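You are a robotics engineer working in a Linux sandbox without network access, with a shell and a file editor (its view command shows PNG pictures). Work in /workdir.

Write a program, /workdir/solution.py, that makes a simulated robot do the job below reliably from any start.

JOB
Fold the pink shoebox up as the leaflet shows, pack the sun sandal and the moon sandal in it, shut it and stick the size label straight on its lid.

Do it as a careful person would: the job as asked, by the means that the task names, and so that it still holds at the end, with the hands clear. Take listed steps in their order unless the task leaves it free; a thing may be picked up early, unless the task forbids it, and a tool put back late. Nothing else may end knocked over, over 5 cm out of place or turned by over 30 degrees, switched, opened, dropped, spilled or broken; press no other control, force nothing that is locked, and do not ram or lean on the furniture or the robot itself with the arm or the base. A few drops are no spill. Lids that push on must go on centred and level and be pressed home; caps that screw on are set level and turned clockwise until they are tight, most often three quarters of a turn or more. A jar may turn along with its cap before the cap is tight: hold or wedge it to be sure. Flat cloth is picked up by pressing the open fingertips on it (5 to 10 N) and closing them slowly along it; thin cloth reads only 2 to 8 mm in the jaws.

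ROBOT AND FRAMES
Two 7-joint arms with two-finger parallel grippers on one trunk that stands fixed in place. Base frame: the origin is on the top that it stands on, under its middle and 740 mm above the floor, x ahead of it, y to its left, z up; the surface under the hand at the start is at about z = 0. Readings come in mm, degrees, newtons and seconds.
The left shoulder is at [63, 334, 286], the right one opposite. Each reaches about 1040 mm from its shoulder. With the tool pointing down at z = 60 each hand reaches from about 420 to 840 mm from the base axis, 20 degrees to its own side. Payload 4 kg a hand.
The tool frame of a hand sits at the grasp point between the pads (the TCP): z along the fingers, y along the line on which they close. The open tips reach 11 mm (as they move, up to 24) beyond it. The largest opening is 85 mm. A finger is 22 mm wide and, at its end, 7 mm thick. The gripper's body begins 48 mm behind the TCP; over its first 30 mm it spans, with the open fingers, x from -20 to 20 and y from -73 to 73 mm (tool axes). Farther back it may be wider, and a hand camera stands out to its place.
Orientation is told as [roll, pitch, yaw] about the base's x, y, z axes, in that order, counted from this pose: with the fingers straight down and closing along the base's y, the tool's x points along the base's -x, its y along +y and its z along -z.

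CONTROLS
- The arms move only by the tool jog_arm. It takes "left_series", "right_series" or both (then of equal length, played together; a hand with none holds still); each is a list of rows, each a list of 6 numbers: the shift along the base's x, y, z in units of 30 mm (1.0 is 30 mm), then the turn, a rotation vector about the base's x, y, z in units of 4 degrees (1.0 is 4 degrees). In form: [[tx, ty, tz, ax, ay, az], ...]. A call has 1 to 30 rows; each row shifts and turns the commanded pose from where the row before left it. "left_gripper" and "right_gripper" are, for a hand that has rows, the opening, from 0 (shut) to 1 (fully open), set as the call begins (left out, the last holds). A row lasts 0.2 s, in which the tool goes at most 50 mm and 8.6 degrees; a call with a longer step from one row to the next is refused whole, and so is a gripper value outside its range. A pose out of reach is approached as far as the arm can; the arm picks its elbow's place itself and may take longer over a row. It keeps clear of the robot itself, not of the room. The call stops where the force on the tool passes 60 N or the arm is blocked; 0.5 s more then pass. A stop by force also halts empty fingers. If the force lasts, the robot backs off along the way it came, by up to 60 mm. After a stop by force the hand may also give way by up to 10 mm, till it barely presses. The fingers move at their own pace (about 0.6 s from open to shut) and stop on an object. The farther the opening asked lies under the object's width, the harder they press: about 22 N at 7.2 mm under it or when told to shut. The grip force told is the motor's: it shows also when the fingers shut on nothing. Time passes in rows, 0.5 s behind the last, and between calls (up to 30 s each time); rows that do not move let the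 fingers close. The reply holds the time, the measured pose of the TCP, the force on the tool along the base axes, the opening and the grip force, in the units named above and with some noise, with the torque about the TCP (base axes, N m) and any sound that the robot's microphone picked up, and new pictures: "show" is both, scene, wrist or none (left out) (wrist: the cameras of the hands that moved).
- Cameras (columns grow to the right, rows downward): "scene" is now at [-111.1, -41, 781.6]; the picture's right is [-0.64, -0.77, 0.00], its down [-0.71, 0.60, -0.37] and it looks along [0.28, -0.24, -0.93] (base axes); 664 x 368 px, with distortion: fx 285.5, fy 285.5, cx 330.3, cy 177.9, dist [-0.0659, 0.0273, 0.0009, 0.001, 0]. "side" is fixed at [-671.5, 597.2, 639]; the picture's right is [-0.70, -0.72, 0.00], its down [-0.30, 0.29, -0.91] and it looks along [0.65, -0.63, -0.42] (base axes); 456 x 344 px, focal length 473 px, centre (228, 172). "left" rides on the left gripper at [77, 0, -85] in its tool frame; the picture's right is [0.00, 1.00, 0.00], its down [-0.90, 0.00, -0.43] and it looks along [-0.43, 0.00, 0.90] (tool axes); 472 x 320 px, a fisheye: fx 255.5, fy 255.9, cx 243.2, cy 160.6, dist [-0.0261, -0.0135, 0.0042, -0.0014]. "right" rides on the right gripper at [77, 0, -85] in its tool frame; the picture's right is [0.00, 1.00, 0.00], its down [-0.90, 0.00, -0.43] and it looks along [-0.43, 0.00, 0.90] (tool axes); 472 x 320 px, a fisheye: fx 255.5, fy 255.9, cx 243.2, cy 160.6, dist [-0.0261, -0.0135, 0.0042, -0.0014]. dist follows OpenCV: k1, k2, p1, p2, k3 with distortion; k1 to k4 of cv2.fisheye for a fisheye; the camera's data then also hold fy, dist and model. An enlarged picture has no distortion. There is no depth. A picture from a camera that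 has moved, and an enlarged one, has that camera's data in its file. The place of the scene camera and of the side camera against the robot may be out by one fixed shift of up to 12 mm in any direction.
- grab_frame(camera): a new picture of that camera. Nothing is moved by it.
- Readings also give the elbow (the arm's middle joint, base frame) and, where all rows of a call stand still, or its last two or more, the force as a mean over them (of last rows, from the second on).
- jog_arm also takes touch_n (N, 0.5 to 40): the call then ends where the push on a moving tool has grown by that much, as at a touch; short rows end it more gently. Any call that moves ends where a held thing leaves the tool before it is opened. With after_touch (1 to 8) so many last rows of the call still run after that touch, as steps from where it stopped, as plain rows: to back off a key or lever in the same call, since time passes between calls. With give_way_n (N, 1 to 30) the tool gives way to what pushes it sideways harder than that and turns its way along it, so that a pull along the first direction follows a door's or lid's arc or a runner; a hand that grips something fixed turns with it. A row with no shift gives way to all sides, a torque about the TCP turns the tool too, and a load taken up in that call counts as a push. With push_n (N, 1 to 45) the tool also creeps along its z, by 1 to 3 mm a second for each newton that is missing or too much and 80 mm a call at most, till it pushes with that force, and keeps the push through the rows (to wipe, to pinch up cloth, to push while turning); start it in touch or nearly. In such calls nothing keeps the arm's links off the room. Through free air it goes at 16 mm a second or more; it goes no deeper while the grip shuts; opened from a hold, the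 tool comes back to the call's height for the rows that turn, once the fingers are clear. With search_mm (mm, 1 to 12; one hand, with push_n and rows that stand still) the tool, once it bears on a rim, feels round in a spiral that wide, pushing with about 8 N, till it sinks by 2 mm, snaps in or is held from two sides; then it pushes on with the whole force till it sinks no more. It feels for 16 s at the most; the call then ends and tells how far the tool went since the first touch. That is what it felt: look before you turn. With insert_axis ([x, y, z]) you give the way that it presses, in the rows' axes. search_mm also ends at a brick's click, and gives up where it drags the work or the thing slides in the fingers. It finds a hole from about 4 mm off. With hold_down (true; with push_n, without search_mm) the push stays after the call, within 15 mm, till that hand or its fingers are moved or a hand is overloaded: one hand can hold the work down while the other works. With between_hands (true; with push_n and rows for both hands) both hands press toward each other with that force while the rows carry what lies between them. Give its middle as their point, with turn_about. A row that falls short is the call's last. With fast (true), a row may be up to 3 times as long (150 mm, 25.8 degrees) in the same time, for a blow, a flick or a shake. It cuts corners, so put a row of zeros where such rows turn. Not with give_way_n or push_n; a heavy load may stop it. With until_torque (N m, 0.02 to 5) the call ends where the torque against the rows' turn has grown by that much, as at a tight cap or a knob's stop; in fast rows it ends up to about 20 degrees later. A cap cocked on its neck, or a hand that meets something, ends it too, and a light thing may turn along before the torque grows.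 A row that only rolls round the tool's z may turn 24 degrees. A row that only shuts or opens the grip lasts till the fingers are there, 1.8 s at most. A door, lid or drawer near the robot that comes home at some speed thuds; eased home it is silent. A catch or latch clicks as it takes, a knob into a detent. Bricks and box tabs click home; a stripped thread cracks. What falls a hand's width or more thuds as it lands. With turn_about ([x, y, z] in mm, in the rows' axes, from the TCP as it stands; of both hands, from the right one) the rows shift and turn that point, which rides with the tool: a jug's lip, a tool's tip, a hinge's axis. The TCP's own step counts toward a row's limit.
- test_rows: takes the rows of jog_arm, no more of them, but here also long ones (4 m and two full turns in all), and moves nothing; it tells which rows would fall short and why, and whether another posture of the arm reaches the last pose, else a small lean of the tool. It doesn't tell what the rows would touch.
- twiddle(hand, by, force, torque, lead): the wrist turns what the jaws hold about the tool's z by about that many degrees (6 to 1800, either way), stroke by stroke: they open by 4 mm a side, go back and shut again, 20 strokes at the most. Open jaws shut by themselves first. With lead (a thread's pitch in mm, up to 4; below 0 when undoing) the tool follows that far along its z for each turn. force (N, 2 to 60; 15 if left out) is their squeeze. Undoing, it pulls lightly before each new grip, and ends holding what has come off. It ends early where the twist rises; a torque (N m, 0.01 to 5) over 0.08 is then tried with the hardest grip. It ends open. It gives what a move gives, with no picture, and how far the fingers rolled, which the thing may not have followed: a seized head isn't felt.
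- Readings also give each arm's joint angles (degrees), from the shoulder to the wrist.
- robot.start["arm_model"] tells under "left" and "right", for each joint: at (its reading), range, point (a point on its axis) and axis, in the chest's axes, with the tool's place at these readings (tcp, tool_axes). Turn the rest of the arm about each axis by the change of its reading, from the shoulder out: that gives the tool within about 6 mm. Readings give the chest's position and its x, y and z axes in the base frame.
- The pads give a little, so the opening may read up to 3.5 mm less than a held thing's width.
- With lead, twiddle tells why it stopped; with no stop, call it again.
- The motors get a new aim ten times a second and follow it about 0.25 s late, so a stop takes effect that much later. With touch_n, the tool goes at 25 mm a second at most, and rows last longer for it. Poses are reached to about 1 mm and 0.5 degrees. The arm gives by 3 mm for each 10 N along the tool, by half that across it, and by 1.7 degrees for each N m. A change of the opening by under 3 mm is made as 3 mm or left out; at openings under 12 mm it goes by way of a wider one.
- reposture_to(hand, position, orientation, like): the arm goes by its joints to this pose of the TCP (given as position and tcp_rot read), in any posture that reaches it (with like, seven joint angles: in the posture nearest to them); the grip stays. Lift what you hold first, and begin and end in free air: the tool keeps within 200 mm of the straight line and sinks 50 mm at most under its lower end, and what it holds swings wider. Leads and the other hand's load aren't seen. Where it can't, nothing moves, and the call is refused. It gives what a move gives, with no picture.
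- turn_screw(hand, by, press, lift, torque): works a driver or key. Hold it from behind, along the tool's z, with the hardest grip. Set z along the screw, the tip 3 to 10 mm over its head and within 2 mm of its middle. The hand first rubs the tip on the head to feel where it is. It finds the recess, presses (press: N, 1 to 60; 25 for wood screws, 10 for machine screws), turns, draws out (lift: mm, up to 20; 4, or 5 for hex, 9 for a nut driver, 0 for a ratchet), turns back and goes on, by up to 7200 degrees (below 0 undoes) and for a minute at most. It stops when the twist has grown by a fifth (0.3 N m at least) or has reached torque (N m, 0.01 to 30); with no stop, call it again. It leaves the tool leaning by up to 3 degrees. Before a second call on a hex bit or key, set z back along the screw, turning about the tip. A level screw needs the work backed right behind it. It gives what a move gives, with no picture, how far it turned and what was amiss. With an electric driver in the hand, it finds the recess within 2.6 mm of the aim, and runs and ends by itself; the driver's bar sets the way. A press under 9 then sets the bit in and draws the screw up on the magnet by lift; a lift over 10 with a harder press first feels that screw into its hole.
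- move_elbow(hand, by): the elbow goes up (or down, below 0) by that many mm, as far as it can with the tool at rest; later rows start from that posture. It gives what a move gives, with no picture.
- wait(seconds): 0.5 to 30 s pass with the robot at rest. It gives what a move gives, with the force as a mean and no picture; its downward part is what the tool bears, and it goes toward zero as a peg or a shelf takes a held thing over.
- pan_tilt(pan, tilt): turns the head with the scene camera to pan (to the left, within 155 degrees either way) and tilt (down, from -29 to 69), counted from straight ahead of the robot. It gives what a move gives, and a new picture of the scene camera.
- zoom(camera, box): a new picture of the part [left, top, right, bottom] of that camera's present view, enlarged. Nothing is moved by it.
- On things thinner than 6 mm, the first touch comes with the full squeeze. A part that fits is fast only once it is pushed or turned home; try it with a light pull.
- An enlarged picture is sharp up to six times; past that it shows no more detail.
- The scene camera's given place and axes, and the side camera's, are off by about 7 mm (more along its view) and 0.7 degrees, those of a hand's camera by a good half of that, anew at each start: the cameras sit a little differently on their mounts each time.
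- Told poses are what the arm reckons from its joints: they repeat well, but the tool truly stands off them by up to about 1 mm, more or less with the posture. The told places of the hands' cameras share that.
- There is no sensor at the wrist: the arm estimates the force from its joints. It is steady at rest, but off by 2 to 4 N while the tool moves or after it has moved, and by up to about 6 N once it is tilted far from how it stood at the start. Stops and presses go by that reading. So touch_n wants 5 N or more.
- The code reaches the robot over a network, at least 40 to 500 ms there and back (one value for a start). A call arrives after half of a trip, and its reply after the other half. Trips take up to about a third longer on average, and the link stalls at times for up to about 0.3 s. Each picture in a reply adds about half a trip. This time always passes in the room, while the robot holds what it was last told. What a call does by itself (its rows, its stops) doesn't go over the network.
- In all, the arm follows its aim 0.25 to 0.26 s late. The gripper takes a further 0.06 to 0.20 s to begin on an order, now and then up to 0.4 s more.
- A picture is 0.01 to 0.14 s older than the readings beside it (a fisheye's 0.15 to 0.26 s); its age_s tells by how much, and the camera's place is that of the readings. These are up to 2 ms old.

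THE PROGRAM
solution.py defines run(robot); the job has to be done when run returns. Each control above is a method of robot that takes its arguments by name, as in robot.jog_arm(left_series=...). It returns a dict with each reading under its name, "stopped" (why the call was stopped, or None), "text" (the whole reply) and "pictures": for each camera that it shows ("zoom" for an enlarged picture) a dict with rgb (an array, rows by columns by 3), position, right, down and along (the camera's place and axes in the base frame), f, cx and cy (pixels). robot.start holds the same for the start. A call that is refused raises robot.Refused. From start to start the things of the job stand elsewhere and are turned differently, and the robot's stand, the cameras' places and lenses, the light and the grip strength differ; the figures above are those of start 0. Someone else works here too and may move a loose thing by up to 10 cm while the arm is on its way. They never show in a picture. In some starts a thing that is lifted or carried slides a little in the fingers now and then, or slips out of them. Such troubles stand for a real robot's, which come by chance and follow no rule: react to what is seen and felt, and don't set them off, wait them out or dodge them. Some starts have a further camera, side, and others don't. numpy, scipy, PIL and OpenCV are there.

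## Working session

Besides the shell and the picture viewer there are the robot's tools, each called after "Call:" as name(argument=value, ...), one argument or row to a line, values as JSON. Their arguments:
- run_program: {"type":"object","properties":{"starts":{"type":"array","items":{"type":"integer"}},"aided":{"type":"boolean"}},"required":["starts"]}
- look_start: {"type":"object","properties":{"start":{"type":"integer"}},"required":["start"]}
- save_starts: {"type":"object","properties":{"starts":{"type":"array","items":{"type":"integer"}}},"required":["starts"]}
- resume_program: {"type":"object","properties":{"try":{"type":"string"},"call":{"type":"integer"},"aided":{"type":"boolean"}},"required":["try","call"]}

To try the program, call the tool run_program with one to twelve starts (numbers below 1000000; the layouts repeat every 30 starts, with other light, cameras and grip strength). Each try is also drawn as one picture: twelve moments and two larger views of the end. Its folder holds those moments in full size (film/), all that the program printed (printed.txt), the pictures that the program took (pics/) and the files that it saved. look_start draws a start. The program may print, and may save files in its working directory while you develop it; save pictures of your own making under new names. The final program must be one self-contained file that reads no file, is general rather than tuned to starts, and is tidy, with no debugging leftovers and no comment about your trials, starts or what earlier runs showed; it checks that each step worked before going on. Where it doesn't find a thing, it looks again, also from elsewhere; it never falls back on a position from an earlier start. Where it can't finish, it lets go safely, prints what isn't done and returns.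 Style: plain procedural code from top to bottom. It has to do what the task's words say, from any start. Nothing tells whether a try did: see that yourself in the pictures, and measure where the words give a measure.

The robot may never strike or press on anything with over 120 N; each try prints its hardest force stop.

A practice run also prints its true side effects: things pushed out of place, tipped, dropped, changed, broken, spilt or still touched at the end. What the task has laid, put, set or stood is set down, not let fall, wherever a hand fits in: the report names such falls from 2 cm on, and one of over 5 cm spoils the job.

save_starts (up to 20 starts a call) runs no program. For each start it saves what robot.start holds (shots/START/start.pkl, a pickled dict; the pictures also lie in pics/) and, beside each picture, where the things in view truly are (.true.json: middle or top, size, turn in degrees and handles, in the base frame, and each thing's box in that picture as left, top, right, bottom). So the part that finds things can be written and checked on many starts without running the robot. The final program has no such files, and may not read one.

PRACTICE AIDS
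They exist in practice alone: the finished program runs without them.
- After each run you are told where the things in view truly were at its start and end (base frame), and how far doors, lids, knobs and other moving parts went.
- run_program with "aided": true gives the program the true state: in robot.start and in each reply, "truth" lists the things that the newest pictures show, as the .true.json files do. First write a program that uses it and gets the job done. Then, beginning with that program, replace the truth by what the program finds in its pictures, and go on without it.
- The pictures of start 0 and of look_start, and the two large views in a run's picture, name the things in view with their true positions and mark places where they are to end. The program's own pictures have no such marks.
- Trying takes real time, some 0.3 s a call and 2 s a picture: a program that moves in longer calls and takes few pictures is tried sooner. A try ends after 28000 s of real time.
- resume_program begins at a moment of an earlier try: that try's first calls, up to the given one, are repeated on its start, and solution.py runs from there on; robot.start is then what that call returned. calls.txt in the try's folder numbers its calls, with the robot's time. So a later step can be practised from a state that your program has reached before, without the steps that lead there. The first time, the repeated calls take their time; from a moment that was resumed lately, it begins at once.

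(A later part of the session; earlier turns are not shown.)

```bash
cd /workdir && cat src/c_look.py src/c_fit.py
```

```text
# ---------------------------------------------------------------- looking

EYE, GAZE, NECK = vec(77, 0, -85), vec(-0.2, 0, 0.98), vec(-155, 0, 830)
NOTHING = np.zeros((0, 4))


def hand_picture(hand):
    return developed(note(WORLD['robot'].grab_frame(camera=hand))['pictures'][hand], hand)


def head_picture(pan, tilt):
    reply = note(WORLD['robot'].pan_tilt(pan=float(np.clip(pan, -110, 110)), tilt=float(min(tilt, 69))))
    WORLD['head view'] = developed(reply['pictures']['scene'], 'scene')
    return WORLD['head view']


def close_up(points):
    """An enlarged picture of some points from the head, which turns to them if it has to."""
    view, off = WORLD['head view'], points.mean(0) - NECK
    size = np.array(view['rgb'].shape[1::-1])
    if np.any(np.abs(project(view, points) - size / 2) > size / 2 - 10):
        view = head_picture(heading(off), heading((np.hypot(*off[:2]), -off[2])))
    pixels = np.clip(project(view, points), 12, size - 12)
    box = np.r_[pixels.min(0) - 12, pixels.max(0) + 12].astype(int)
    return developed(note(WORLD['robot'].zoom(camera='scene', box=box.tolist()))['pictures']['zoom'], 'scene')


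def look_ways(target, distance, hands=HANDS, used=()):
    """Ways to point a hand's camera down at a target, if possible turned otherwise than in some used pictures."""
    ways = []
    for spin, tilt, lean in itertools.product(range(0, 360, 30), (0, 20, -20), (0, 25, -25)):
        axes = turn(Z, spin) @ turn(Y, tilt) @ turn(X, lean) @ DOWN
        alike = sum(max(0, 0.5 + axes[:, 1] @ picture['pose'][1][:, 0]) for picture in used)
        ways.append(way([(target - axes @ (EYE + distance * GAZE), axes)], 85, (abs(tilt) + abs(lean)) / 4 + 60 * alike, hands, False))
    return ways


def look_over(target, distance, hands=HANDS, used=()):
    """A list with a picture of a target from a hand above it; it is empty if no hand gets there."""
    for share in (1, 1.3, 0.75):
        try:
            hand = get_ready(pairings(look_ways(target, share * distance, hands, used)))[0]['hand']
        except RuntimeError:
            continue
        picture = hand_picture(hand)
        mark_bare(chart([picture], ('table',))[0] > 0.9)
        return [picture]
    return []


def note_thing(name, pose):
    WORLD['things'][name] = pose
    WORLD['solids'].pop(name, None)
    if name == 'size label':
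        WORLD['solids'][name] = prism(pose, rectangle(-60, 60, -46, 96), -FEEDER_TOP, 0)
    elif not packed(name):
        WORLD['solids'][name] = prism(pose, SANDAL, 0, 28)
    if name in WORLD['solids']:
        mark_bare(grown(covered([WORLD['solids'][name]['outline']], pose), 25 if name in SANDALS else 55))


def find(name, pictures, grid):
    """The pose of a thing that the pictures show on a grid, or None."""
    if name in SANDALS:
        return next((pose for pose, yellow in find_sandals(pictures, grid) if (yellow > 0.012) == (name == 'sun sandal')), None)
    return find_label(pictures, grid) if name == 'size label' else find_blank(pictures)


def glance(name, hand):
    """Whether a hand's camera, from where it is, finds a thing near its last place."""
    pose = find(name, [hand_picture(hand)], patch(WORLD['things'][name][0] * (1, 1, 0), 170, 2))
    if pose and name in SANDALS and pose[1][:, 0] @ WORLD['things'][name][1][:, 0] < 0:
        pose = compose(pose, level_pose(0, 0, 180))
    if pose:
        note_thing(name, pose)
    return bool(pose)


def least_known(pictures, tried):
    """The middle of the largest part of the table within reach that no hand's camera has seen, and its area."""
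    reach = np.min([np.linalg.norm(GRID - SHOULDER[hand], axis=-1) for hand in HANDS], 0) < 900
    unknown = reach & (distance_to(WORLD['table'], GRID) < 0) & ~WORLD['bare']
    close = [picture for picture in pictures if picture['camera'] in HANDS]
    if close:
        unknown &= chart(close, ('clear',))[0] < 0.5
    areas = cv2.blur(np.float32(unknown), (50, 50)) * 250 ** 2
    for point in tried:
        areas[np.linalg.norm(GRID - point, axis=-1) < 200] = -1
    return GRID.reshape(-1, 3)[np.argmax(areas)], areas.max()


def search(name, pictures):
    """Find a thing in these pictures, or in more that are added to them, and take a close look at it."""
    tried = []
    for _ in range(10):
        guess = find(name, pictures, GRID)
        if guess and all(np.linalg.norm(guess[0] - point) > 40 for point in tried):
            tried.append(guess[0])
            close = look_over(place(guess, 90 * Y), 340) if name == 'shoebox' else look_over(guess[0], 230)
            pictures += close
            pose = close and find(name, close, patch(guess[0] * (1, 1, 0), 170, 2))
            if pose:
                return pose
        else:
            tried.append(least_known(pictures, tried)[0])
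            pictures += look_over(tried[-1], 380)
    raise RuntimeError(f'the {name} is not to be found')


def seek(name):
    """Find a thing again, near its last place or anywhere."""
    last = WORLD['things'][name][0]
    hand = min(HANDS, key=lambda hand: np.linalg.norm(tool_pose(hand)[0] - last))
    if not glance(name, hand):
        note_thing(name, search(name, look_over(last, 300) + [head_picture(pan, 62) for pan in (-90, 0, 90)]))


def survey():
    """Map the room, find the things of the job and set the hands' cameras true on the flat blank."""
    pictures = [head_picture(pan, 62) for pan in (0, -55, -110, 55, 110)]
    pictures += [hand_picture(hand) for hand in HANDS]
    map_room(pictures)
    WORLD['box'] = search('shoebox', pictures)
    views = pictures[-1:]
    for hand in 2 * HANDS:
        used = [view for view in views if view['camera'] == hand]
        if len(used) < 2:
            views += look_over(place(WORLD['box'], 90 * Y), 340, (hand,), used)
    pictures += views[1:]
    fit_blank(views)
    for name in ('size label',) + SANDALS:
        note_thing(name, search(name, pictures))
    pictures += [head_picture(pan, 69) for pan in (90, 0, -90)]
    tried = []
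    for _ in range(4):
        map_room(pictures)
        mark_bare(grown(covered([panel[3] for panel in PANELS.values()], WORLD['box']), 25))
        for name, pose in WORLD['things'].items():
            note_thing(name, pose)
        point, area = least_known(pictures, tried)
        if area < 12000 or len(tried) == 3:
            break
        tried.append(point)
        pictures += look_over(point, 380)


def look_at_box(expected=None, doubt=4.0):
    """Fit the box to new pictures, starting from what is expected of it. Returns how far off that it stands,
    or infinity if the hands had to leave their places for a better look."""
    before, earlier = WORLD['box'], dict(WORLD['folds'])
    WORLD['folds'].update(expected or {})
    points = place(before, box_points([{}]))
    pictures = [hand_picture(hand) for hand in HANDS] + [close_up(points)]
    if fit_box(pictures, earlier, doubt):
        return strayed(WORLD['box'], before, PANELS['base'][3])
    pictures = []
    for hands in (HANDS, HANDS, HANDS):
        pictures += look_over(points.mean(0), 380, hands, pictures)
        if len(pictures) > 1 and fit_box(pictures, earlier, 70):
            return np.inf
    WORLD['folds'] = earlier
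    raise RuntimeError('the box cannot be made out')
# ---------------------------------------------------------------- fitting the box to pictures
# A state is the box's x, y and yaw, the angle of each fold, and each camera's shift and turn on its mount.

FOLDS, CAMERAS = list(PANELS)[1:], ('scene',) + HANDS
SHAPE = 3 + len(FOLDS)
CORNERS = np.array([at_height(np.pad(panel[3], ((0, 8 - len(panel[3])), (0, 0)), 'edge'), CARD / 2) for panel in PANELS.values()])


def hangs_on(name, fold):
    return name is not None and (name == fold or hangs_on(PANELS[name][0], fold))


def edge_marks():
    """Points along the edges of all panels: the panel's number, the point, and the edge's outward normal."""
    marks = []
    for number, (_, _, _, outline) in enumerate(PANELS.values()):
        for a, b, normal in zip(outline, np.roll(outline, -1, 0), outward_normals(outline)):
            count = int(np.linalg.norm(b - a) / 8)
            marks += [(number, *(a + (i + 0.5) / count * (b - a)), CARD / 2, *normal, 0) for i in range(count)]
    marks = np.array(marks)
    return marks[:, 0].astype(int), marks[:, 1:4], marks[:, 4:]


CARRIES = np.array([[hangs_on(name, fold) for fold in FOLDS] for name in PANELS])
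MARK_PANELS, MARKS, MARK_NORMALS = edge_marks()


def shape_of(state):
    """The origin, axes and corners of all panels in a state."""
    poses = panel_poses(dict(zip(FOLDS, state[3:])), level_pose(*state[:3])).values()
    origins, axes = np.array([pose[0] for pose in poses]), np.array([pose[1] for pose in poses])
    return origins, axes, origins[:, None] + CORNERS @ np.swapaxes(axes, 1, 2)


def cast(shape, eye, sights):
    """The panel that each line of sight meets first, and how far off; infinitely far if it meets none."""
    corners, normals = shape[2] - eye, shape[1][..., 2]
    fans = np.cross(corners, np.roll(corners, -1, 1))
    fans *= np.sign(np.sum(fans.sum(1) * corners[:, 0], 1))[:, None, None]
    sights = np.float32(sights.T)
    inside = (np.float32(fans).reshape(-1, 3) @ sights).reshape(len(fans), 8, -1).min(1) >= 0
    nearness = inside * (np.float32(normals / np.sum(normals * corners[:, 0], 1)[:, None]) @ sights)
    return nearness.argmax(0), 1 / np.maximum(nearness.max(0), 1e-9)


def sampled(picture):
    """Lines of sight on and round the pink in a picture, with how much each speaks for card and its shade."""
    step = picture['rgb'].shape[1] // 90
    rows, columns = np.nonzero(cv2.dilate(np.uint8(picture['card'][2::step, 2::step] > 0), np.ones((17, 17))))
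    rows, columns = (2 + step * values[picture['card'][2 + step * rows, 2 + step * columns] != 0] for values in (rows, columns))
    return picture['pose'][0], rays(picture, np.c_[columns, rows]), picture['card'][rows, columns], picture['shade'][rows, columns]


def misfit(state, views):
    """How many lines of sight speak plainly against a state, and how much more by their shade."""
    shape, wrong, uneven = shape_of(state), 0, 0
    for eye, sights, card, shade in views:
        panel, far = cast(shape, eye, sights)
        against = np.abs(card[(far < 5000) != (card > 0)])
        wrong += np.sum(against == 1)
        both = (far < 5000) & (card > 0)
        panel, shade = panel[both], shade[both]
        means = np.bincount(panel, shade) / np.maximum(np.bincount(panel), 1)
        uneven += against[against < 1].sum() + np.minimum(6 * (shade - means[panel]) ** 2, 0.8).sum()
    return wrong, uneven


def oddness(change, spread):
    return 4 * np.log1p((change[:SHAPE] / spread) ** 2).sum()


def climb(state, spread, views):
    """Search round a state for a better one, by steps from its spread down to small ones."""
    def cost(trial):
        return sum(misfit(trial, views)) + oddness(trial - start, spread)

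    start, moves = state, np.eye(len(state))[:SHAPE]
    moves[2] = np.r_[np.radians(60) * turn(Z, state[2])[:2, 0], 1, 0 * state[3:]] / 3
    sizes = [max(9, spread[0])] * 3 + list(spread[3:])
    for i, name in enumerate(FOLDS):
        if name in ('lid', 'tuck') or name[0] == 'inner':
            parent = 3 + i - 1 - (name[0] == 'inner')
            moves = np.vstack([moves, moves[parent] - moves[3 + i]])
            sizes.append(sizes[parent])
    least = cost(state)
    for step in (48, 24, 12, 6, 3):
        for _ in range(4):
            before = least
            for change in moves[np.array(sizes) >= max(4, 0.7 * step)]:
                for trial in (state + step * change, state - step * change):
                    if (value := cost(trial)) < least:
                        least, state = value, trial
                        break
            if least == before:
                break
    return state


def edge_errors(state, picture, reach):
    """How many pixels each visible edge point is off the edge in the picture, its weight, and how that changes
    with the box's part of the state and with the camera's mount."""
    origins, axes, _ = shape = shape_of(state)
    eye, camera = picture['pose']
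    normals, outward = axes[MARK_PANELS, :, 2], (axes[MARK_PANELS] @ MARK_NORMALS[..., None])[..., 0]
    points = origins[MARK_PANELS] + (axes[MARK_PANELS] @ MARKS[..., None])[..., 0]
    points += CARD / 2 * np.sign(np.sum((eye - points) * normals, 1))[:, None] * normals
    far, pixels = np.linalg.norm(points - eye, axis=1), project(picture, points)
    slopes = np.stack([project(picture, points + 0.5 * axis) - project(picture, points - 0.5 * axis) for axis in (X, Y, Z)], -1)
    aside = np.cross(np.cross(normals, outward), points - eye)
    aside *= (np.sign(np.sum(aside * outward, 1)) / np.linalg.norm(aside, axis=1))[:, None]
    along = (slopes @ np.cross(normals, outward)[..., None])[..., 0]
    stretch = np.linalg.norm(along, axis=1) + 1e-9
    along /= stretch[:, None]
    across = along[:, ::-1] * (1, -1)
    across *= np.sign(np.einsum('ij,ijk,ik->i', across, slopes, aside))[:, None]
    beyond, gap = cast(shape, eye, (points + 3 * aside - eye) / far[:, None])
    shown = (cast(shape, eye, (points - eye) / far[:, None])[1] > far - 3) & (gap > far - 8)
    shown &= (gap > far + 12) | (np.abs(np.sum(normals * axes[beyond, :, 2], 1)) < 0.8)
    shown &= (pick(picture['sharp'], pixels) > 0.99) & ((points - eye) @ camera[:, 2] > 0.5 * far)
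    points, pixels, along, across, slopes, outline = (v[shown] for v in (points, pixels, along, across, slopes, gap > 5000))
    offsets = np.arange(-reach - 3, reach + 4)
    strip = pixels[:, None, None] + offsets[:, None, None] * across[:, None, None] + vec(-2, 0, 2)[:, None] * along[:, None, None]
    rosy, shade, sharp = (pick(picture[name], strip) for name in ('rosy', 'shade', 'sharp'))
    paler = (rosy[:, :-2] - rosy[:, 2:]).mean(-1)
    strength = np.where(outline[:, None], paler, np.abs(shade[:, :-2] - shade[:, 2:]).mean(-1) / 2 + np.abs(paler) / 2)
    strength = ndimage.gaussian_filter1d(strength, 0.7, axis=1)
    a, b, c = strength[:, :-2], strength[:, 1:-1], strength[:, 2:]
    merit = np.where((b > a) & (b >= c), np.clip(b / 0.08 - 0.25, 0, 1), 0) * (sharp.min(-1)[:, 2:-2] > 0.99)
    best = np.arange(len(b)), np.argmax(merit * (1 + 2 * b) / (1 + (offsets[2:-2] / reach) ** 2), 1)
    errors = offsets[2:-2][best[1]] + 0.5 * (c - a)[best] / np.maximum((2 * b - a - c)[best], 1e-6)
    pulls = np.einsum('ij,ijk->ik', across, slopes)
    hinges = np.array([(origins[i] + axes[i] @ PANELS[name][1], axes[i] @ PANELS[name][2]) for i, name in enumerate(FOLDS, 1)])
    moments = np.radians(np.cross(points, pulls))
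    by_box = np.c_[pulls[:, :2], np.radians(np.cross(points - origins[0], pulls))[:, 2],
                   CARRIES[MARK_PANELS[shown]] * (moments @ hinges[:, 1].T + np.radians(pulls) @ np.cross(hinges[:, 0], hinges[:, 1]).T)]
    by_mount = -np.c_[pulls @ camera, np.radians(np.cross(points - eye, pulls)) @ camera]
    scatter = 0.6 + 0.5 * np.linalg.norm(pulls, axis=1)
    weights = merit[best] * np.minimum(stretch[shown], 1) * np.where(outline, 1, 0.5) / (3 * scatter) ** 2
    return errors, weights / (1 + (errors / (scatter + reach / 4)) ** 2) ** 2, by_box, by_mount


def polish(state, guess, doubts, pictures, reaches):
    """Bring the edges of a state onto those in the pictures, near a guess. Returns the state and its covariance.
    Each picture's camera may also stand a little off by itself, as the arm's joints do not tell its place exactly."""
    count = len(state)
    state, guess = (np.r_[values, np.zeros(6 * len(pictures))] for values in (state, guess))
    firmness = np.diag(np.r_[np.zeros(count), np.tile(np.repeat((0.6, 0.1), 3), len(pictures)) ** -2.0])
    firmness[:count, :count] = np.linalg.inv(doubts)
    for reach in reaches:
        normal, pull = firmness.copy(), firmness @ (guess - state)
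        for i, picture in enumerate(pictures):
            mount, own = SHAPE + 6 * CAMERAS.index(picture['camera']) + np.arange(6), count + 6 * i + np.arange(6)
            picture['pose'] = mounted(picture, state[mount] + state[own])
            errors, weights, by_box, by_mount = edge_errors(state, picture, reach)
            jacobian = np.zeros((len(errors), len(state)))
            jacobian[:, :SHAPE], jacobian[:, mount], jacobian[:, own] = by_box, by_mount, by_mount
            normal += jacobian.T * weights @ jacobian
            pull += jacobian.T @ (weights * errors)
        state = state + np.linalg.solve(normal, pull)
    return state[:count], np.linalg.inv(normal)[:count, :count]


def present_state(folds):
    return np.r_[box_spot(), [folds[name] for name in FOLDS], np.ravel([WORLD['mounts'][camera] for camera in CAMERAS])]


def fit_box(pictures, earlier, doubt):
    """Fit the box to pictures; its folds may be as expected or as they were earlier. Returns whether it fits."""
    pictures = [picture for picture in pictures if np.sum(picture['card'] > 0) > 500]
    views = [sampled(picture) for picture in pictures]
    pink, guess = sum(np.sum(view[2] > 0) for view in views), present_state(WORLD['folds'])
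    worked = np.abs(guess - present_state(earlier))[3:SHAPE] > 0
    loose = np.where(worked, 20, np.where(CARRIES[1:] @ worked, 10, np.where(np.abs(guess[3:SHAPE]) > 10, 2.5, 0.7)))
    loose[[FOLDS.index(name) for side in (1, -1) if earlier['outer', side] > 80 for name in squared_by(side)]] = 0.01
    for doubt, loose in ((doubt, loose), (max(doubt, 50), np.maximum(loose, 4 * np.minimum(loose, 3)))):
        spread, fits = np.r_[doubt, doubt, doubt / 3, loose], []
        starts = [climb(start, spread, views) for start in [guess, present_state(earlier)][:1 + worked.any()]]
        for state in starts + [guess] * any(np.any(start != guess) for start in starts[:1]):
            wide = np.r_[np.maximum(spread, np.abs(state - guess)[:SHAPE]), np.repeat((1, 0.1, 0.1, 0.02, 0.1, 0.02), 3)]
            state, doubts = polish(state, guess, WORLD['doubts'] + np.diag(wide ** 2), pictures, (12, 12, 8, 5, 3, 3))
            fits.append((misfit(state, [sampled(picture) for picture in pictures]), state, doubts))
        (wrong, _), state, doubts = min(fits, key=lambda fit: sum(fit[0]) + oddness(fit[1] - guess, spread))
        WORLD['misfit'] = wrong / max(pink, 1)
        confirmed = np.abs(state - guess)[:3].max() < 3 and np.abs(state - guess)[:SHAPE].max() < 8
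        if pink > 300 and WORLD['misfit'] < (0.2 if confirmed else 0.07):
            WORLD['sd'] = np.sqrt(np.diag(doubts))
            WORLD.update(box=level_pose(*state[:3]), doubts=doubts, mounts=dict(zip(CAMERAS, state[SHAPE:].reshape(3, 6))))
            WORLD['folds'].update(zip(FOLDS, state[3:SHAPE]))
            for side in (1, -1):
                if WORLD['folds']['outer', side] > 80:
                    WORLD['folds'].update(dict.fromkeys(squared_by(side), 90))
            doubts[:SHAPE] = doubts[:, :SHAPE] = 0
            return True
    return False


def fit_blank(pictures):
    WORLD['doubts'] = np.diag(np.r_[np.zeros(SHAPE), np.repeat((8, 0.7, 3, 0.4, 3, 0.4), 3)] ** 2)
    return fit_box(pictures, WORLD['folds'], 20)
```

```bash
cd /workdir && cat src/c_see.py src/e_pack.py
```

```text
# ---------------------------------------------------------------- pictures

MAST_BALLS = np.array([(0, 0, 25, 62), (40, 0, 95, 45), (-20, 0, 95, 45), (-80, 0, 95, 45)]
                      + [(-5 - 0.21 * z, 0, 100 + z, 32) for z in range(30, 640, 30)], float)


def lens(picture, local):
    """Pixels of points that are given along the camera's right, down and line of sight."""
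    x, y, z = np.moveaxis(local, -1, 0)
    radius, k = np.hypot(x, y) + 1e-9, picture.get('dist')
    angle = np.arctan2(radius, z)
    if picture.get('model') == 'fisheye':
        near = np.minimum(angle, 1.3) ** 2
        scale = angle * (1 + near * (k[0] + near * (k[1] + near * (k[2] + near * k[3])))) / radius
        x, y = x * scale, y * scale
    else:
        scale = np.tan(np.minimum(angle, 1.1)) / radius
        x, y = x * scale, y * scale
        if k is not None:
            r2 = x * x + y * y
            scale = 1 + r2 * (k[0] + r2 * (k[1] + r2 * k[4]))
            x, y = (x * scale + 2 * k[2] * x * y + k[3] * (r2 + 2 * x * x),
                    y * scale + k[2] * (r2 + 2 * y * y) + 2 * k[3] * x * y)
    return np.stack([picture['f'] * x + picture['cx'], picture.get('fy', picture['f']) * y + picture['cy']], -1)


def project(picture, points):
    return lens(picture, (np.asarray(points, float) - picture['pose'][0]) @ picture['pose'][1])


def rays(picture, pixels):
    """The directions in which these pixels look."""
    matrix = np.array([(picture['f'], 0, picture['cx']), (0, picture.get('fy', picture['f']), picture['cy']), (0, 0, 1)])
    flat = np.asarray(pixels, float).reshape(-1, 1, 2)
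    undistort = cv2.fisheye.undistortPoints if picture.get('model') == 'fisheye' else cv2.undistortPoints
    flat = undistort(flat, matrix, np.array(picture.get('dist', [0] * 4), float))[:, 0]
    local = at_height(flat, 1)
    return ((local / np.linalg.norm(local, axis=1)[:, None]) @ picture['pose'][1].T).reshape(np.shape(pixels)[:-1] + (3,))


def pick(image, pixels):
    """The image's values at any array of pixels, zero outside it."""
    flat = np.clip(pixels, -9, 2000).reshape(-1, 2).astype(np.float32)
    rows = np.resize(flat, (len(flat) // 512 + 1, 512, 2))
    values = cv2.remap(image.astype(np.float32, copy=False), rows, None, cv2.INTER_LINEAR)
    return values.reshape((-1,) + image.shape[2:])[:len(flat)].reshape(pixels.shape[:-1] + image.shape[2:])


def hidden_parts(picture):
    """Which pixels look past the robot itself, and which look toward the leaflet."""
    height, width = picture['rgb'].shape[:2]
    sights = rays(picture, np.stack(np.meshgrid(np.arange(1.5, width, 4), np.arange(1.5, height, 4)), -1))
    balls = [arm_balls(hand, reading(hand, 'joint angles'), float(reading(hand, 'opening'))) for hand in HANDS]
    centres = np.vstack([centres for centres, _ in balls] + [MAST_BALLS[:, :3]]) - picture['pose'][0]
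    radii = np.concatenate([1.2 * radii + 2 for _, radii in balls] + [MAST_BALLS[:, 3]])
    squares = np.sum(centres ** 2, 1) - radii ** 2
    clear = np.all(sights @ centres[squares > 0].T < np.sqrt(squares[squares > 0]), -1)
    clear &= sights @ picture['pose'][1][:, 2] > 0.55
    printed = np.zeros_like(clear)
    for face in WORLD['poster']:
        corners = face - picture['pose'][0]
        printed |= np.abs(np.sign(sights @ np.cross(corners, np.roll(corners, -1, 0)).T).sum(-1)) == 4
    return [cv2.resize(np.float32(mask), (width, height)) > 0.9 for mask in (clear, printed)]


def along_edges(corners, count):
    """Points at even steps along each edge of a polygon."""
    shares = np.arange(count)[:, None] / count
    return (corners[:, None] + shares * (np.roll(corners, -1, 0) - corners)[:, None]).reshape(-1, corners.shape[1])


def developed(picture, camera):
    """A picture with its camera's pose and what its pixels show by their colour."""
    axes = np.c_[picture['right'], picture['down'], picture['along']]
    picture = {**picture, 'camera': camera, 'told': (np.array(picture['position'], float), axes)}
    picture['pose'] = mounted(picture, WORLD['mounts'][camera])
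    smooth = cv2.GaussianBlur(picture['rgb'].astype(np.float32), (0, 0), 0.7) + 4
    red, blue = np.log(smooth[..., 0] / smooth[..., 1]), np.log(smooth[..., 2] / smooth[..., 1])
    light, (clear, printed) = smooth.mean(-1), hidden_parts(picture)
    cool = cv2.GaussianBlur(blue - red, (0, 0), 1)
    bluish = clear & (cool > 0.08) & (light > 60) & (blue > 0)
    if camera not in WORLD['tints'] and bluish.mean() > 0.08:
        WORLD['tints'][camera] = np.median(red[bluish]) + 0.1, np.median(blue[bluish]) - 0.09
    tint = WORLD['tints'].get(camera, (0, 0))
    red, blue, cool = red - tint[0], blue - tint[1], cool + tint[0] - tint[1]
    table = clear & (cool > 0.11) & (blue > 0.03) & (light > 45)
    usual = np.median(light[table]) if table.mean() > 0.02 else 125
    plain = clear & ~printed
    grey = plain & (np.abs(red) < 0.15) & (np.abs(blue) < 0.15)
    picture.update(clear=clear, printed=printed, light=light, rosy=np.clip(red, -0.1, 0.4), shade=np.log(light),
                   table=table & (light > 0.7 * usual) & (light < 1.45 * usual),
                   pink=(red > np.interp(smooth[..., 0], (240, 256), (0.15, 0.07))) & (red < 0.6) & (blue > -0.09) & (light > 45),
                   red=plain & (red > 0.56) & (blue > -0.22) & (light > 25),
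                   yellow=clear & (red < 0.45) & (blue < -0.25 - red),
                   white=grey & (light > 1.3 * usual), dark=grey & (light < 0.82 * usual))
    mark_card(picture, red, (cool > 0.13) & (blue > 0.035) & (light > 50))
    return picture


def mark_card(picture, red, blue):
    """Note how much each pixel speaks for or against card, and where an edge of the card would show."""
    pink, clear = picture['pink'], picture['clear']
    usual = np.median(picture['light'][pink & clear]) if (pink & clear).any() else 200
    pink = np.uint8(pink & (clear | (red > 0.22) & (picture['light'] > 0.5 * usual)))
    labels, _ = ndimage.label(cv2.morphologyEx(pink, cv2.MORPH_OPEN, np.ones((3, 3))))
    real = np.bincount(labels.ravel(), ~picture['printed'].ravel()) > 0.3 * np.bincount(labels.ravel()) + 30
    pink = real[labels] & (labels > 0)
    sandal = cv2.dilate(np.uint8(picture['red'] & (red > 0.65) | picture['yellow']), np.ones((7, 7)))
    unknown = cv2.morphologyEx(np.uint8(~pink & ~blue & (~clear | picture['pink'])), cv2.MORPH_OPEN, np.ones((5, 5))) | sandal
    picture['card'] = np.where(unknown, 0, np.where(pink, 1, np.where(blue, -1, -0.4)))
    picture['sharp'] = np.float32(cv2.dilate(unknown, np.ones((7, 7)), borderType=cv2.BORDER_CONSTANT, borderValue=1) == 0)


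def mounted(picture, mount):
    """The camera's pose if it sits on its mount by this shift and turn off the told one."""
    return compose(picture['told'], (mount[:3], Rotation.from_rotvec(np.radians(mount[3:])).as_matrix()))


# ---------------------------------------------------------------- the room

def patch(middle, half, cell):
    """A square grid of points round a middle, rows along y and columns along x."""
    steps = np.arange(-half, half + cell / 2, cell)
    return middle + np.stack(np.meshgrid(steps, steps, [0]), -1)[:, :, 0]


CELL = 5.0
GRID = patch(vec(150, 0, 0), 1350, CELL)
SANDALS = ('sun sandal', 'moon sandal')
SANDAL = np.array([(s * x, s * y) for s in (1, -1) for x, y in
                   ((63, 6), (55, 16), (30, 22), (-30, 22), (-55, 16), (-63, 6))], float)
LABEL, FEEDER, FEEDER_TOP = rectangle(-46, 46, -46, 46), rectangle(-60, 60, -22, 96), 75.5


def cell_of(points, grid=GRID):
    """Where points lie in a chart, as column and row."""
    return (np.asarray(points)[..., :2] - grid[0, 0, :2]) / (grid[0, 1, 0] - grid[0, 0, 0])


def chart(pictures, names, grid=GRID):
    """For each name and each point of a grid, the share of the pictures seeing the point that show this there."""
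    sums = 0
    for picture in pictures:
        pixels, sharpness = project(picture, grid), picture['f'] ** 2 / np.sum((grid - picture['pose'][0]) ** 2, -1)
        sums += sharpness * np.array([pick(picture[name] * picture['clear'], pixels) for name in ('clear',) + names])
    return sums[1:] / np.maximum(sums[0], 0.01)


def covered(outlines, pose=ORIGIN, grid=GRID):
    """The cells of a grid that lie under some outlines."""
    mask = np.zeros(grid.shape[:2], np.uint8)
    for outline in outlines:
        corners = cell_of(place(pose, at_height(outline, 0)), grid)
        cv2.fillPoly(mask, [np.round(16 * corners).astype(np.int32)], 1, shift=4)
    return mask > 0


def best_match(grid, parts, yaws):
    """The level pose in which parts, each some outlines and a chart of gains, gather the most, and that sum."""
    cell = grid[0, 1, 0] - grid[0, 0, 0]
    size = max(np.linalg.norm(outline, axis=1).max() for outlines, _ in parts for outline in outlines)
    stamp, best = patch(np.zeros(3), cell * np.ceil(size / cell), cell), (ORIGIN, -np.inf)
    for yaw in yaws:
        sums = sum(cv2.filter2D(np.float32(gains), -1, np.float32(covered(outlines, level_pose(0, 0, yaw), stamp)),
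                                borderType=cv2.BORDER_CONSTANT) for outlines, gains in parts) * cell ** 2
        if sums.max() > best[1]:
            best = (grid.reshape(-1, 3)[np.argmax(sums)], turn(Z, yaw)), sums.max()
    return best


def disc(radius):
    return cv2.getStructuringElement(cv2.MORPH_ELLIPSE, (2 * int(radius / CELL) + 1,) * 2)


def opened(mask, radius):
    return cv2.morphologyEx(mask.astype(np.uint8), cv2.MORPH_OPEN, disc(radius)) > 0


def grown(mask, radius):
    return cv2.dilate(mask.astype(np.uint8), disc(radius)) > 0


def best_stretch(places, gains):
    """The interval of places over which the gains add up to the most."""
    sums = np.r_[0, np.cumsum(np.bincount(((places - places.min()) / CELL).astype(int), gains))]
    end = np.argmax(sums - np.minimum.accumulate(sums))
    return places.min() + CELL * np.array([np.argmin(sums[:end + 1]), end])


def find_table(top, seen):
    """The table's middle, with x along its length, and its half length and half depth."""
    labels, _ = ndimage.label(opened(top, 15))
    cells = GRID[(np.bincount(labels.ravel()) > 1500)[labels] & (labels > 0)]
    if not len(cells):
        raise RuntimeError('the table is not to be seen')
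    _, sizes, yaw = cv2.minAreaRect(cells[:, :2].astype(np.float32))
    axes = turn(Z, yaw + 90 * (sizes[0] < sizes[1]))
    local, gains = GRID @ axes, np.where(top, 1, -0.3 * seen)
    spans = [np.percentile(cells @ axes[:, 0], (0, 100)), None]
    for i in (1, 0, 1):
        inside = (local[..., 1 - i] > spans[1 - i][0]) & (local[..., 1 - i] < spans[1 - i][1])
        spans[i] = best_stretch(local[inside, i], gains[inside])
    return (axes @ vec(*np.mean(spans, 1), 0), axes), *np.diff(spans)[:, 0] / 2


def map_room(pictures):
    """Find the table, the leaflet at its back, the walls round it and all else that lies on it."""
    seen, blue, pink, light = chart(pictures, ('clear', 'table', 'pink', 'light'))
    seen, top = seen > 0.5, (blue > 0.6 / len(pictures)) | opened(pink > 0.3, 65)
    table, length, depth = find_table(top, seen)
    outline = rectangle(-length, length, -depth, depth)
    gains = np.where(covered([outline], table) & ~top, seen, -1.0)
    foot = rectangle(-212, 212, -97, 97)
    leaflet, _ = best_match(GRID, [([foot], gains), ([rectangle(-212, 212, -170, -97)], top)],
                            yaw_of(table) + np.r_[-21:22:3, 159:202:3])
    hem = covered([rectangle(-200, 200, -135, -97)], leaflet)
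    leaflet = compose(leaflet, level_pose(0, -38 * np.mean(seen[hem] & (blue + pink < 0.5)[hem]), 0))
    table = compose(table, level_pose(0, 0, 180 * (place(inverse(table), leaflet[0])[1] < 0)))
    solids = WORLD['solids']
    solids['leaflet'] = prism(compose(leaflet, (0 * X, np.c_[Y, Z, X])), [(-100, 0), (400, 0), (400, 275), (0, 275)], -225, 225)
    WORLD['poster'] = [place(leaflet, [(-235, y, 0), (235, y, 0), (235, 0, 285), (-235, 0, 285)]) for y in (-100, 100)]
    solids['wall'] = prism(table, rectangle(-3000, 3000, depth, 3000), -700, 2000)
    solids['aisle'] = prism(table, rectangle(-3000, 3000, -3000, -depth - 450), -700, 2000)
    for end in (1, -1):
        beyond = light[seen & covered([rectangle(length + 40, length + 300, -depth + 50, depth) * (end, 1)], table)]
        low = len(beyond) > 500 and np.percentile(beyond, 15) < 0.6 * np.percentile(beyond, 90)
        solids['end', end] = prism(table, rectangle(length + 300 * low, 3000, -3000, 3000) * (end, 1), -700, 2000)
        solids['next table', end] = prism(table, rectangle(length, 3000, -depth, 3000) * (end, 1), -700, 90)
    WORLD['table'] = prism(table, outline, -1000, 1000)
    WORLD['bare'] = top | np.any([np.linalg.norm(GRID - foot * (1, 1, 0), axis=-1) < 110
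                                  for foot in (vec(20, 0, 0), vec(-70, 0, 0), *SHOULDER.values())], 0)
    mark_bare(grown(covered([foot], leaflet), 15))


def mark_bare(cells):
    """Note cells as free of clutter, and for every cell how far off the nearest clutter is."""
    WORLD['bare'] |= cells
    clutter = opened(covered([WORLD['table']['outline']], WORLD['table']['pose']) & ~WORLD['bare'], 15)
    WORLD['elbow room'] = CELL * np.minimum(cv2.distanceTransform(np.uint8(~clutter), cv2.DIST_L2, 5), 200)


def find_blank(pictures):
    grid = GRID[::2, ::2]
    seen, pink = chart(pictures, ('clear', 'pink'), grid)
    pose, area = best_match(grid, [([panel[3] for panel in PANELS.values()], 2 * pink - seen)], range(0, 360, 3))
    return pose if area > 40000 else None


def find_sandals(pictures, grid=GRID):
    """Up to two sandals in a grid: each one's pose and the area of yellow on it."""
    red, yellow, blue, pink = chart(pictures, ('red', 'yellow', 'table', 'pink'), grid + 14 * Z)
    gains, found = np.where(distance_to(WORLD['table'], grid) < 0, red + yellow - 0.5 * (blue + pink), 0), []
    for _ in SANDALS:
        pose, _ = best_match(grid, [([SANDAL], gains)], range(0, 180, 10))
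        pose, area = best_match(grid, [([SANDAL], gains)], yaw_of(pose) + np.arange(-6, 7, 2))
        if area > 600:
            under = covered([SANDAL], pose, grid)
            found.append((pose, yellow[under].mean()))
            gains[under] = -0.5
    return found


def find_label(pictures, grid=GRID):
    """The label on its feeder: a white square with the feeder's dark top behind it."""
    white, dark, blue = chart(pictures, ('white', 'dark', 'table'), grid + FEEDER_TOP * Z)
    white, dark = np.where(distance_to(WORLD['table'], grid) < 0, [white, dark], 0)
    parts = [([LABEL], 2 * white - blue), ([1.5 * LABEL], -white), ([rectangle(-58, 58, 48, 94)], dark - blue)]
    pose, _ = best_match(grid, parts, range(0, 360, 10))
    pose, _ = best_match(grid, parts, yaw_of(pose) + np.arange(-6, 7, 2))
    return shifted(pose, FEEDER_TOP * Z) if white[covered([LABEL], pose, grid)].mean() > 0.25 else None


def find_sheet(picture, frame):
    """The label where it lies within a little of a pose, in that pose's plane, or None."""
    grid = patch(np.zeros(3), 85, 1)
    light, rosy = (pick(picture[name], project(picture, place(frame, grid))) for name in ('light', 'rosy'))
    paper = np.percentile(light[covered([LABEL], ORIGIN, grid)], 85)
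    white = cv2.morphologyEx(np.float32((light > 0.85 * paper) & (rosy < 0.1)), cv2.MORPH_CLOSE, np.ones((17, 17)))
    parts = [([LABEL], 2 * white), ([1.15 * LABEL], -white)]
    pose, _ = best_match(grid, parts, range(-30, 31, 3))
    pose, area = best_match(grid, parts, yaw_of(pose) + np.arange(-2, 2.1, 0.5))
    ink = np.mean(light[covered([0.85 * LABEL], pose, grid)] < 0.7 * paper)
    return compose(frame, pose) if area > 4800 and ink > 0.08 else None
# ---------------------------------------------------------------- the sandals

SANDAL_BALLS = np.array([(x, 0, 14, 25) for x in (-42, -14, 14, 42)], float)


def packed(name):
    u, v, _ = place(inverse(WORLD['box']), WORLD['things'][name][0])
    return WORLD['folds']['outer', -1] > 80 and abs(u) < 95 and abs(v) < 70


def take_ways():
    """Ways to take a sandal across its waist, in its own frame."""
    ways = []
    for spin, lean in itertools.product((0, 180), (0, 15, -15, 30, -30, 45, -45)):
        grip = tip_at(vec(0, 0, 9 + 8 * sin(abs(lean))), turn(Y, lean) @ turn(Z, spin) @ DOWN, 43)
        ways.append(way([backed(grip, 90), grip, shifted(grip, 70 * Z)], 62, abs(lean) / 3, grip=grip, tag=(spin, lean)))
    return ways


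def takes_of(name):
    """The best option for each grip in which a hand can take a sandal from where it lies."""
    return [{**take, 'hands': (hand,), 'cost': found['cost']} for hand, take in itertools.product(HANDS, take_ways())
            for found in without([name], options, hand, [take], WORLD['things'][name], box_solids())[:1]]


def put_ways(takes, spots, height):
    """Ways to set a sandal down at one of some spots, each a pose and a cost."""
    return [way([shifted(pose, height * spot[1][:, 2]), pose], 52, cost + take['cost'], take['hands'],
                take=take, spot=spot, tag=take['tag'])
            for take in takes for spot, cost in spots for pose in [compose(spot, take['grip'])]]


def set_down(hand, puts, in_box):
    """Set the held sandal down in one of some ways. Returns where, or None if it was lost on the way."""
    put = line_up(puts) if in_box else get_ready(pairings(puts))[0]
    frame = WORLD['box'] if in_box else ORIGIN
    above, below = (compose(frame, pose) for pose in put['poses'])
    if reading(hand, 'opening') < 32:
        return None
    move(hand, [above, blend(above, below, 0.35)], 15)
    move(hand, [below], 5, touch_n=12)
    if tool_pose(hand)[0][2] > below[0][2] + 28 and reading(hand, 'opening') > 32:
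        move(hand, [above], 15)
        raise RuntimeError('something is in the way of the sandal')
    WORLD['load'][hand] = NOTHING
    set_opening(hand, float(reading(hand, 'opening')) + 9)
    move(hand, [above], 10)
    return compose(frame, put['spot'])


def carry(name, found, in_box):
    """Take a sandal and set it down in one of some ways, or else where it was. Returns whether it got there."""
    take, start = found[0][1]['take'], WORLD['things'][name]
    hand = get_ready(without([name], pairings, [take], None, start))[0]['hand']
    if not glance(name, hand) or strayed(WORLD['things'][name], start, SANDAL) > 20:
        return False
    start = WORLD['things'][name]
    above, grip, lifted = (compose(start, pose) for pose in take['poses'])
    if not (move(hand, [above, backed(grip, 35)], 15, 62) or move(hand, [grip], 5, touch_n=15)):
        set_opening(hand, 28)
        pause(0.5)
    if not 34 < reading(hand, 'opening') < 52:
        move(hand, [WORLD['aim'][hand]] * 4 + [above], 15, 62)
        return False
    del WORLD['solids'][name]
    WORLD['load'][hand] = np.c_[place(inverse(take['grip']), SANDAL_BALLS[:, :3]), SANDAL_BALLS[:, 3]]
    move(hand, [lifted], 15)
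    try:
        spot = set_down(hand, [put for _, put, _ in found if put['take'] is take], in_box)
    except RuntimeError:
        spot = None
        set_down(hand, put_ways([take], [(start, 0)], 70), False)
    WORLD['load'][hand] = NOTHING
    note_thing(name, spot or start)
    return bool(spot)


def lay_aside(name, busy):
    """Carry a sandal to a free spot on the table, away from some balls."""
    points, uprights = at_height(SANDAL, 20), [take for take in take_ways() if take['cost'] == 0]
    for _ in range(4):
        takes, spots = takes_of(name), table_spots(6000)
        gaps = gap_between((spread_over(spots, SANDAL_BALLS[::3, :3]), 25), busy)
        room = room_at(spots, points)
        spots, gaps, room = (values[(gaps > 15) & (room > 20)] for values in (spots, gaps, room))
        costs = rough_costs({'ways': takes, 'holds': None}, spots) + np.maximum(0, 110 - gaps) / 4 + np.maximum(0, 50 - room)
        for hand in HANDS:
            costs += np.minimum(12, rough_costs({'ways': [{**w, 'hands': (hand,)} for w in uprights], 'holds': None}, spots))
        costs += apart(spots * (1, 1, 0), np.array([WORLD['box'][0], WORLD['things'][name][0]])).sum(1) / 25
        _, found = best_of(spots, costs, lambda spot: pairings(put_ways(takes, [(level_pose(*spot, 1), 0)], 70)), 2)
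        if not found:
            return
        carry(name, found, False)
        seek(name)
        if gap_between((place(WORLD['things'][name], SANDAL_BALLS[::3, :3]), 25), busy) > 5:
            return


def pack_job(name):
    """The first sandal is set down in the middle, the second on its inner edge in the lane that is left."""
    bed = (vec(0, 0, 5), np.eye(3)) if name == SANDALS[0] else (vec(0, -23, 11), turn(X, -16))
    beds = [(compose(bed, level_pose(0, 0, yaw)), 0) for yaw in (0, 180)]
    takes = [take for take in takes_of(name) if take['grip'][1][2, 2] < -0.9]
    return {**job_of(put_ways(takes, beds, 130), None, {name: 1}, set(PANELS) - set(LID)), 'do': pack}


def pack(task, found):
    if not carry(task[1], found, True):
        seek(task[1])
    WORLD['folds'][task[1]] = packed(task[1])


def nudge_job():
    """The fingers spread between the front wall and the first sandal, which moves it over to the back wall."""
    ways = []
    for spin, tilt in itertools.product((0, 180), (0, 12, -12, 24, -24)):
        shut = tip_at(vec(0, -43, 14 + 11 * sin(abs(tilt))), turn(X, -17) @ turn(Y, tilt) @ turn(Z, spin) @ DOWN)
        legs = [leg([backed(shut, 110), backed(shut, 40)], 15, opening=0), leg([shut], 5, limit=15)]
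        legs += [leg([shut], opening=opening) for opening in (20, 34, 45, 20)] + [leg([backed(shut, 110)])]
        ways.append(stroke([legs], abs(tilt) / 3, tag=(spin, tilt)))
    return {**job_of(ways, None, {'nudged': 1}, set(PANELS) - set(LID)), 'do': nudge}


def nudge(task, found):
    perform(task, found)
    glance(SANDALS[0], found[0][1]['hand'])
```

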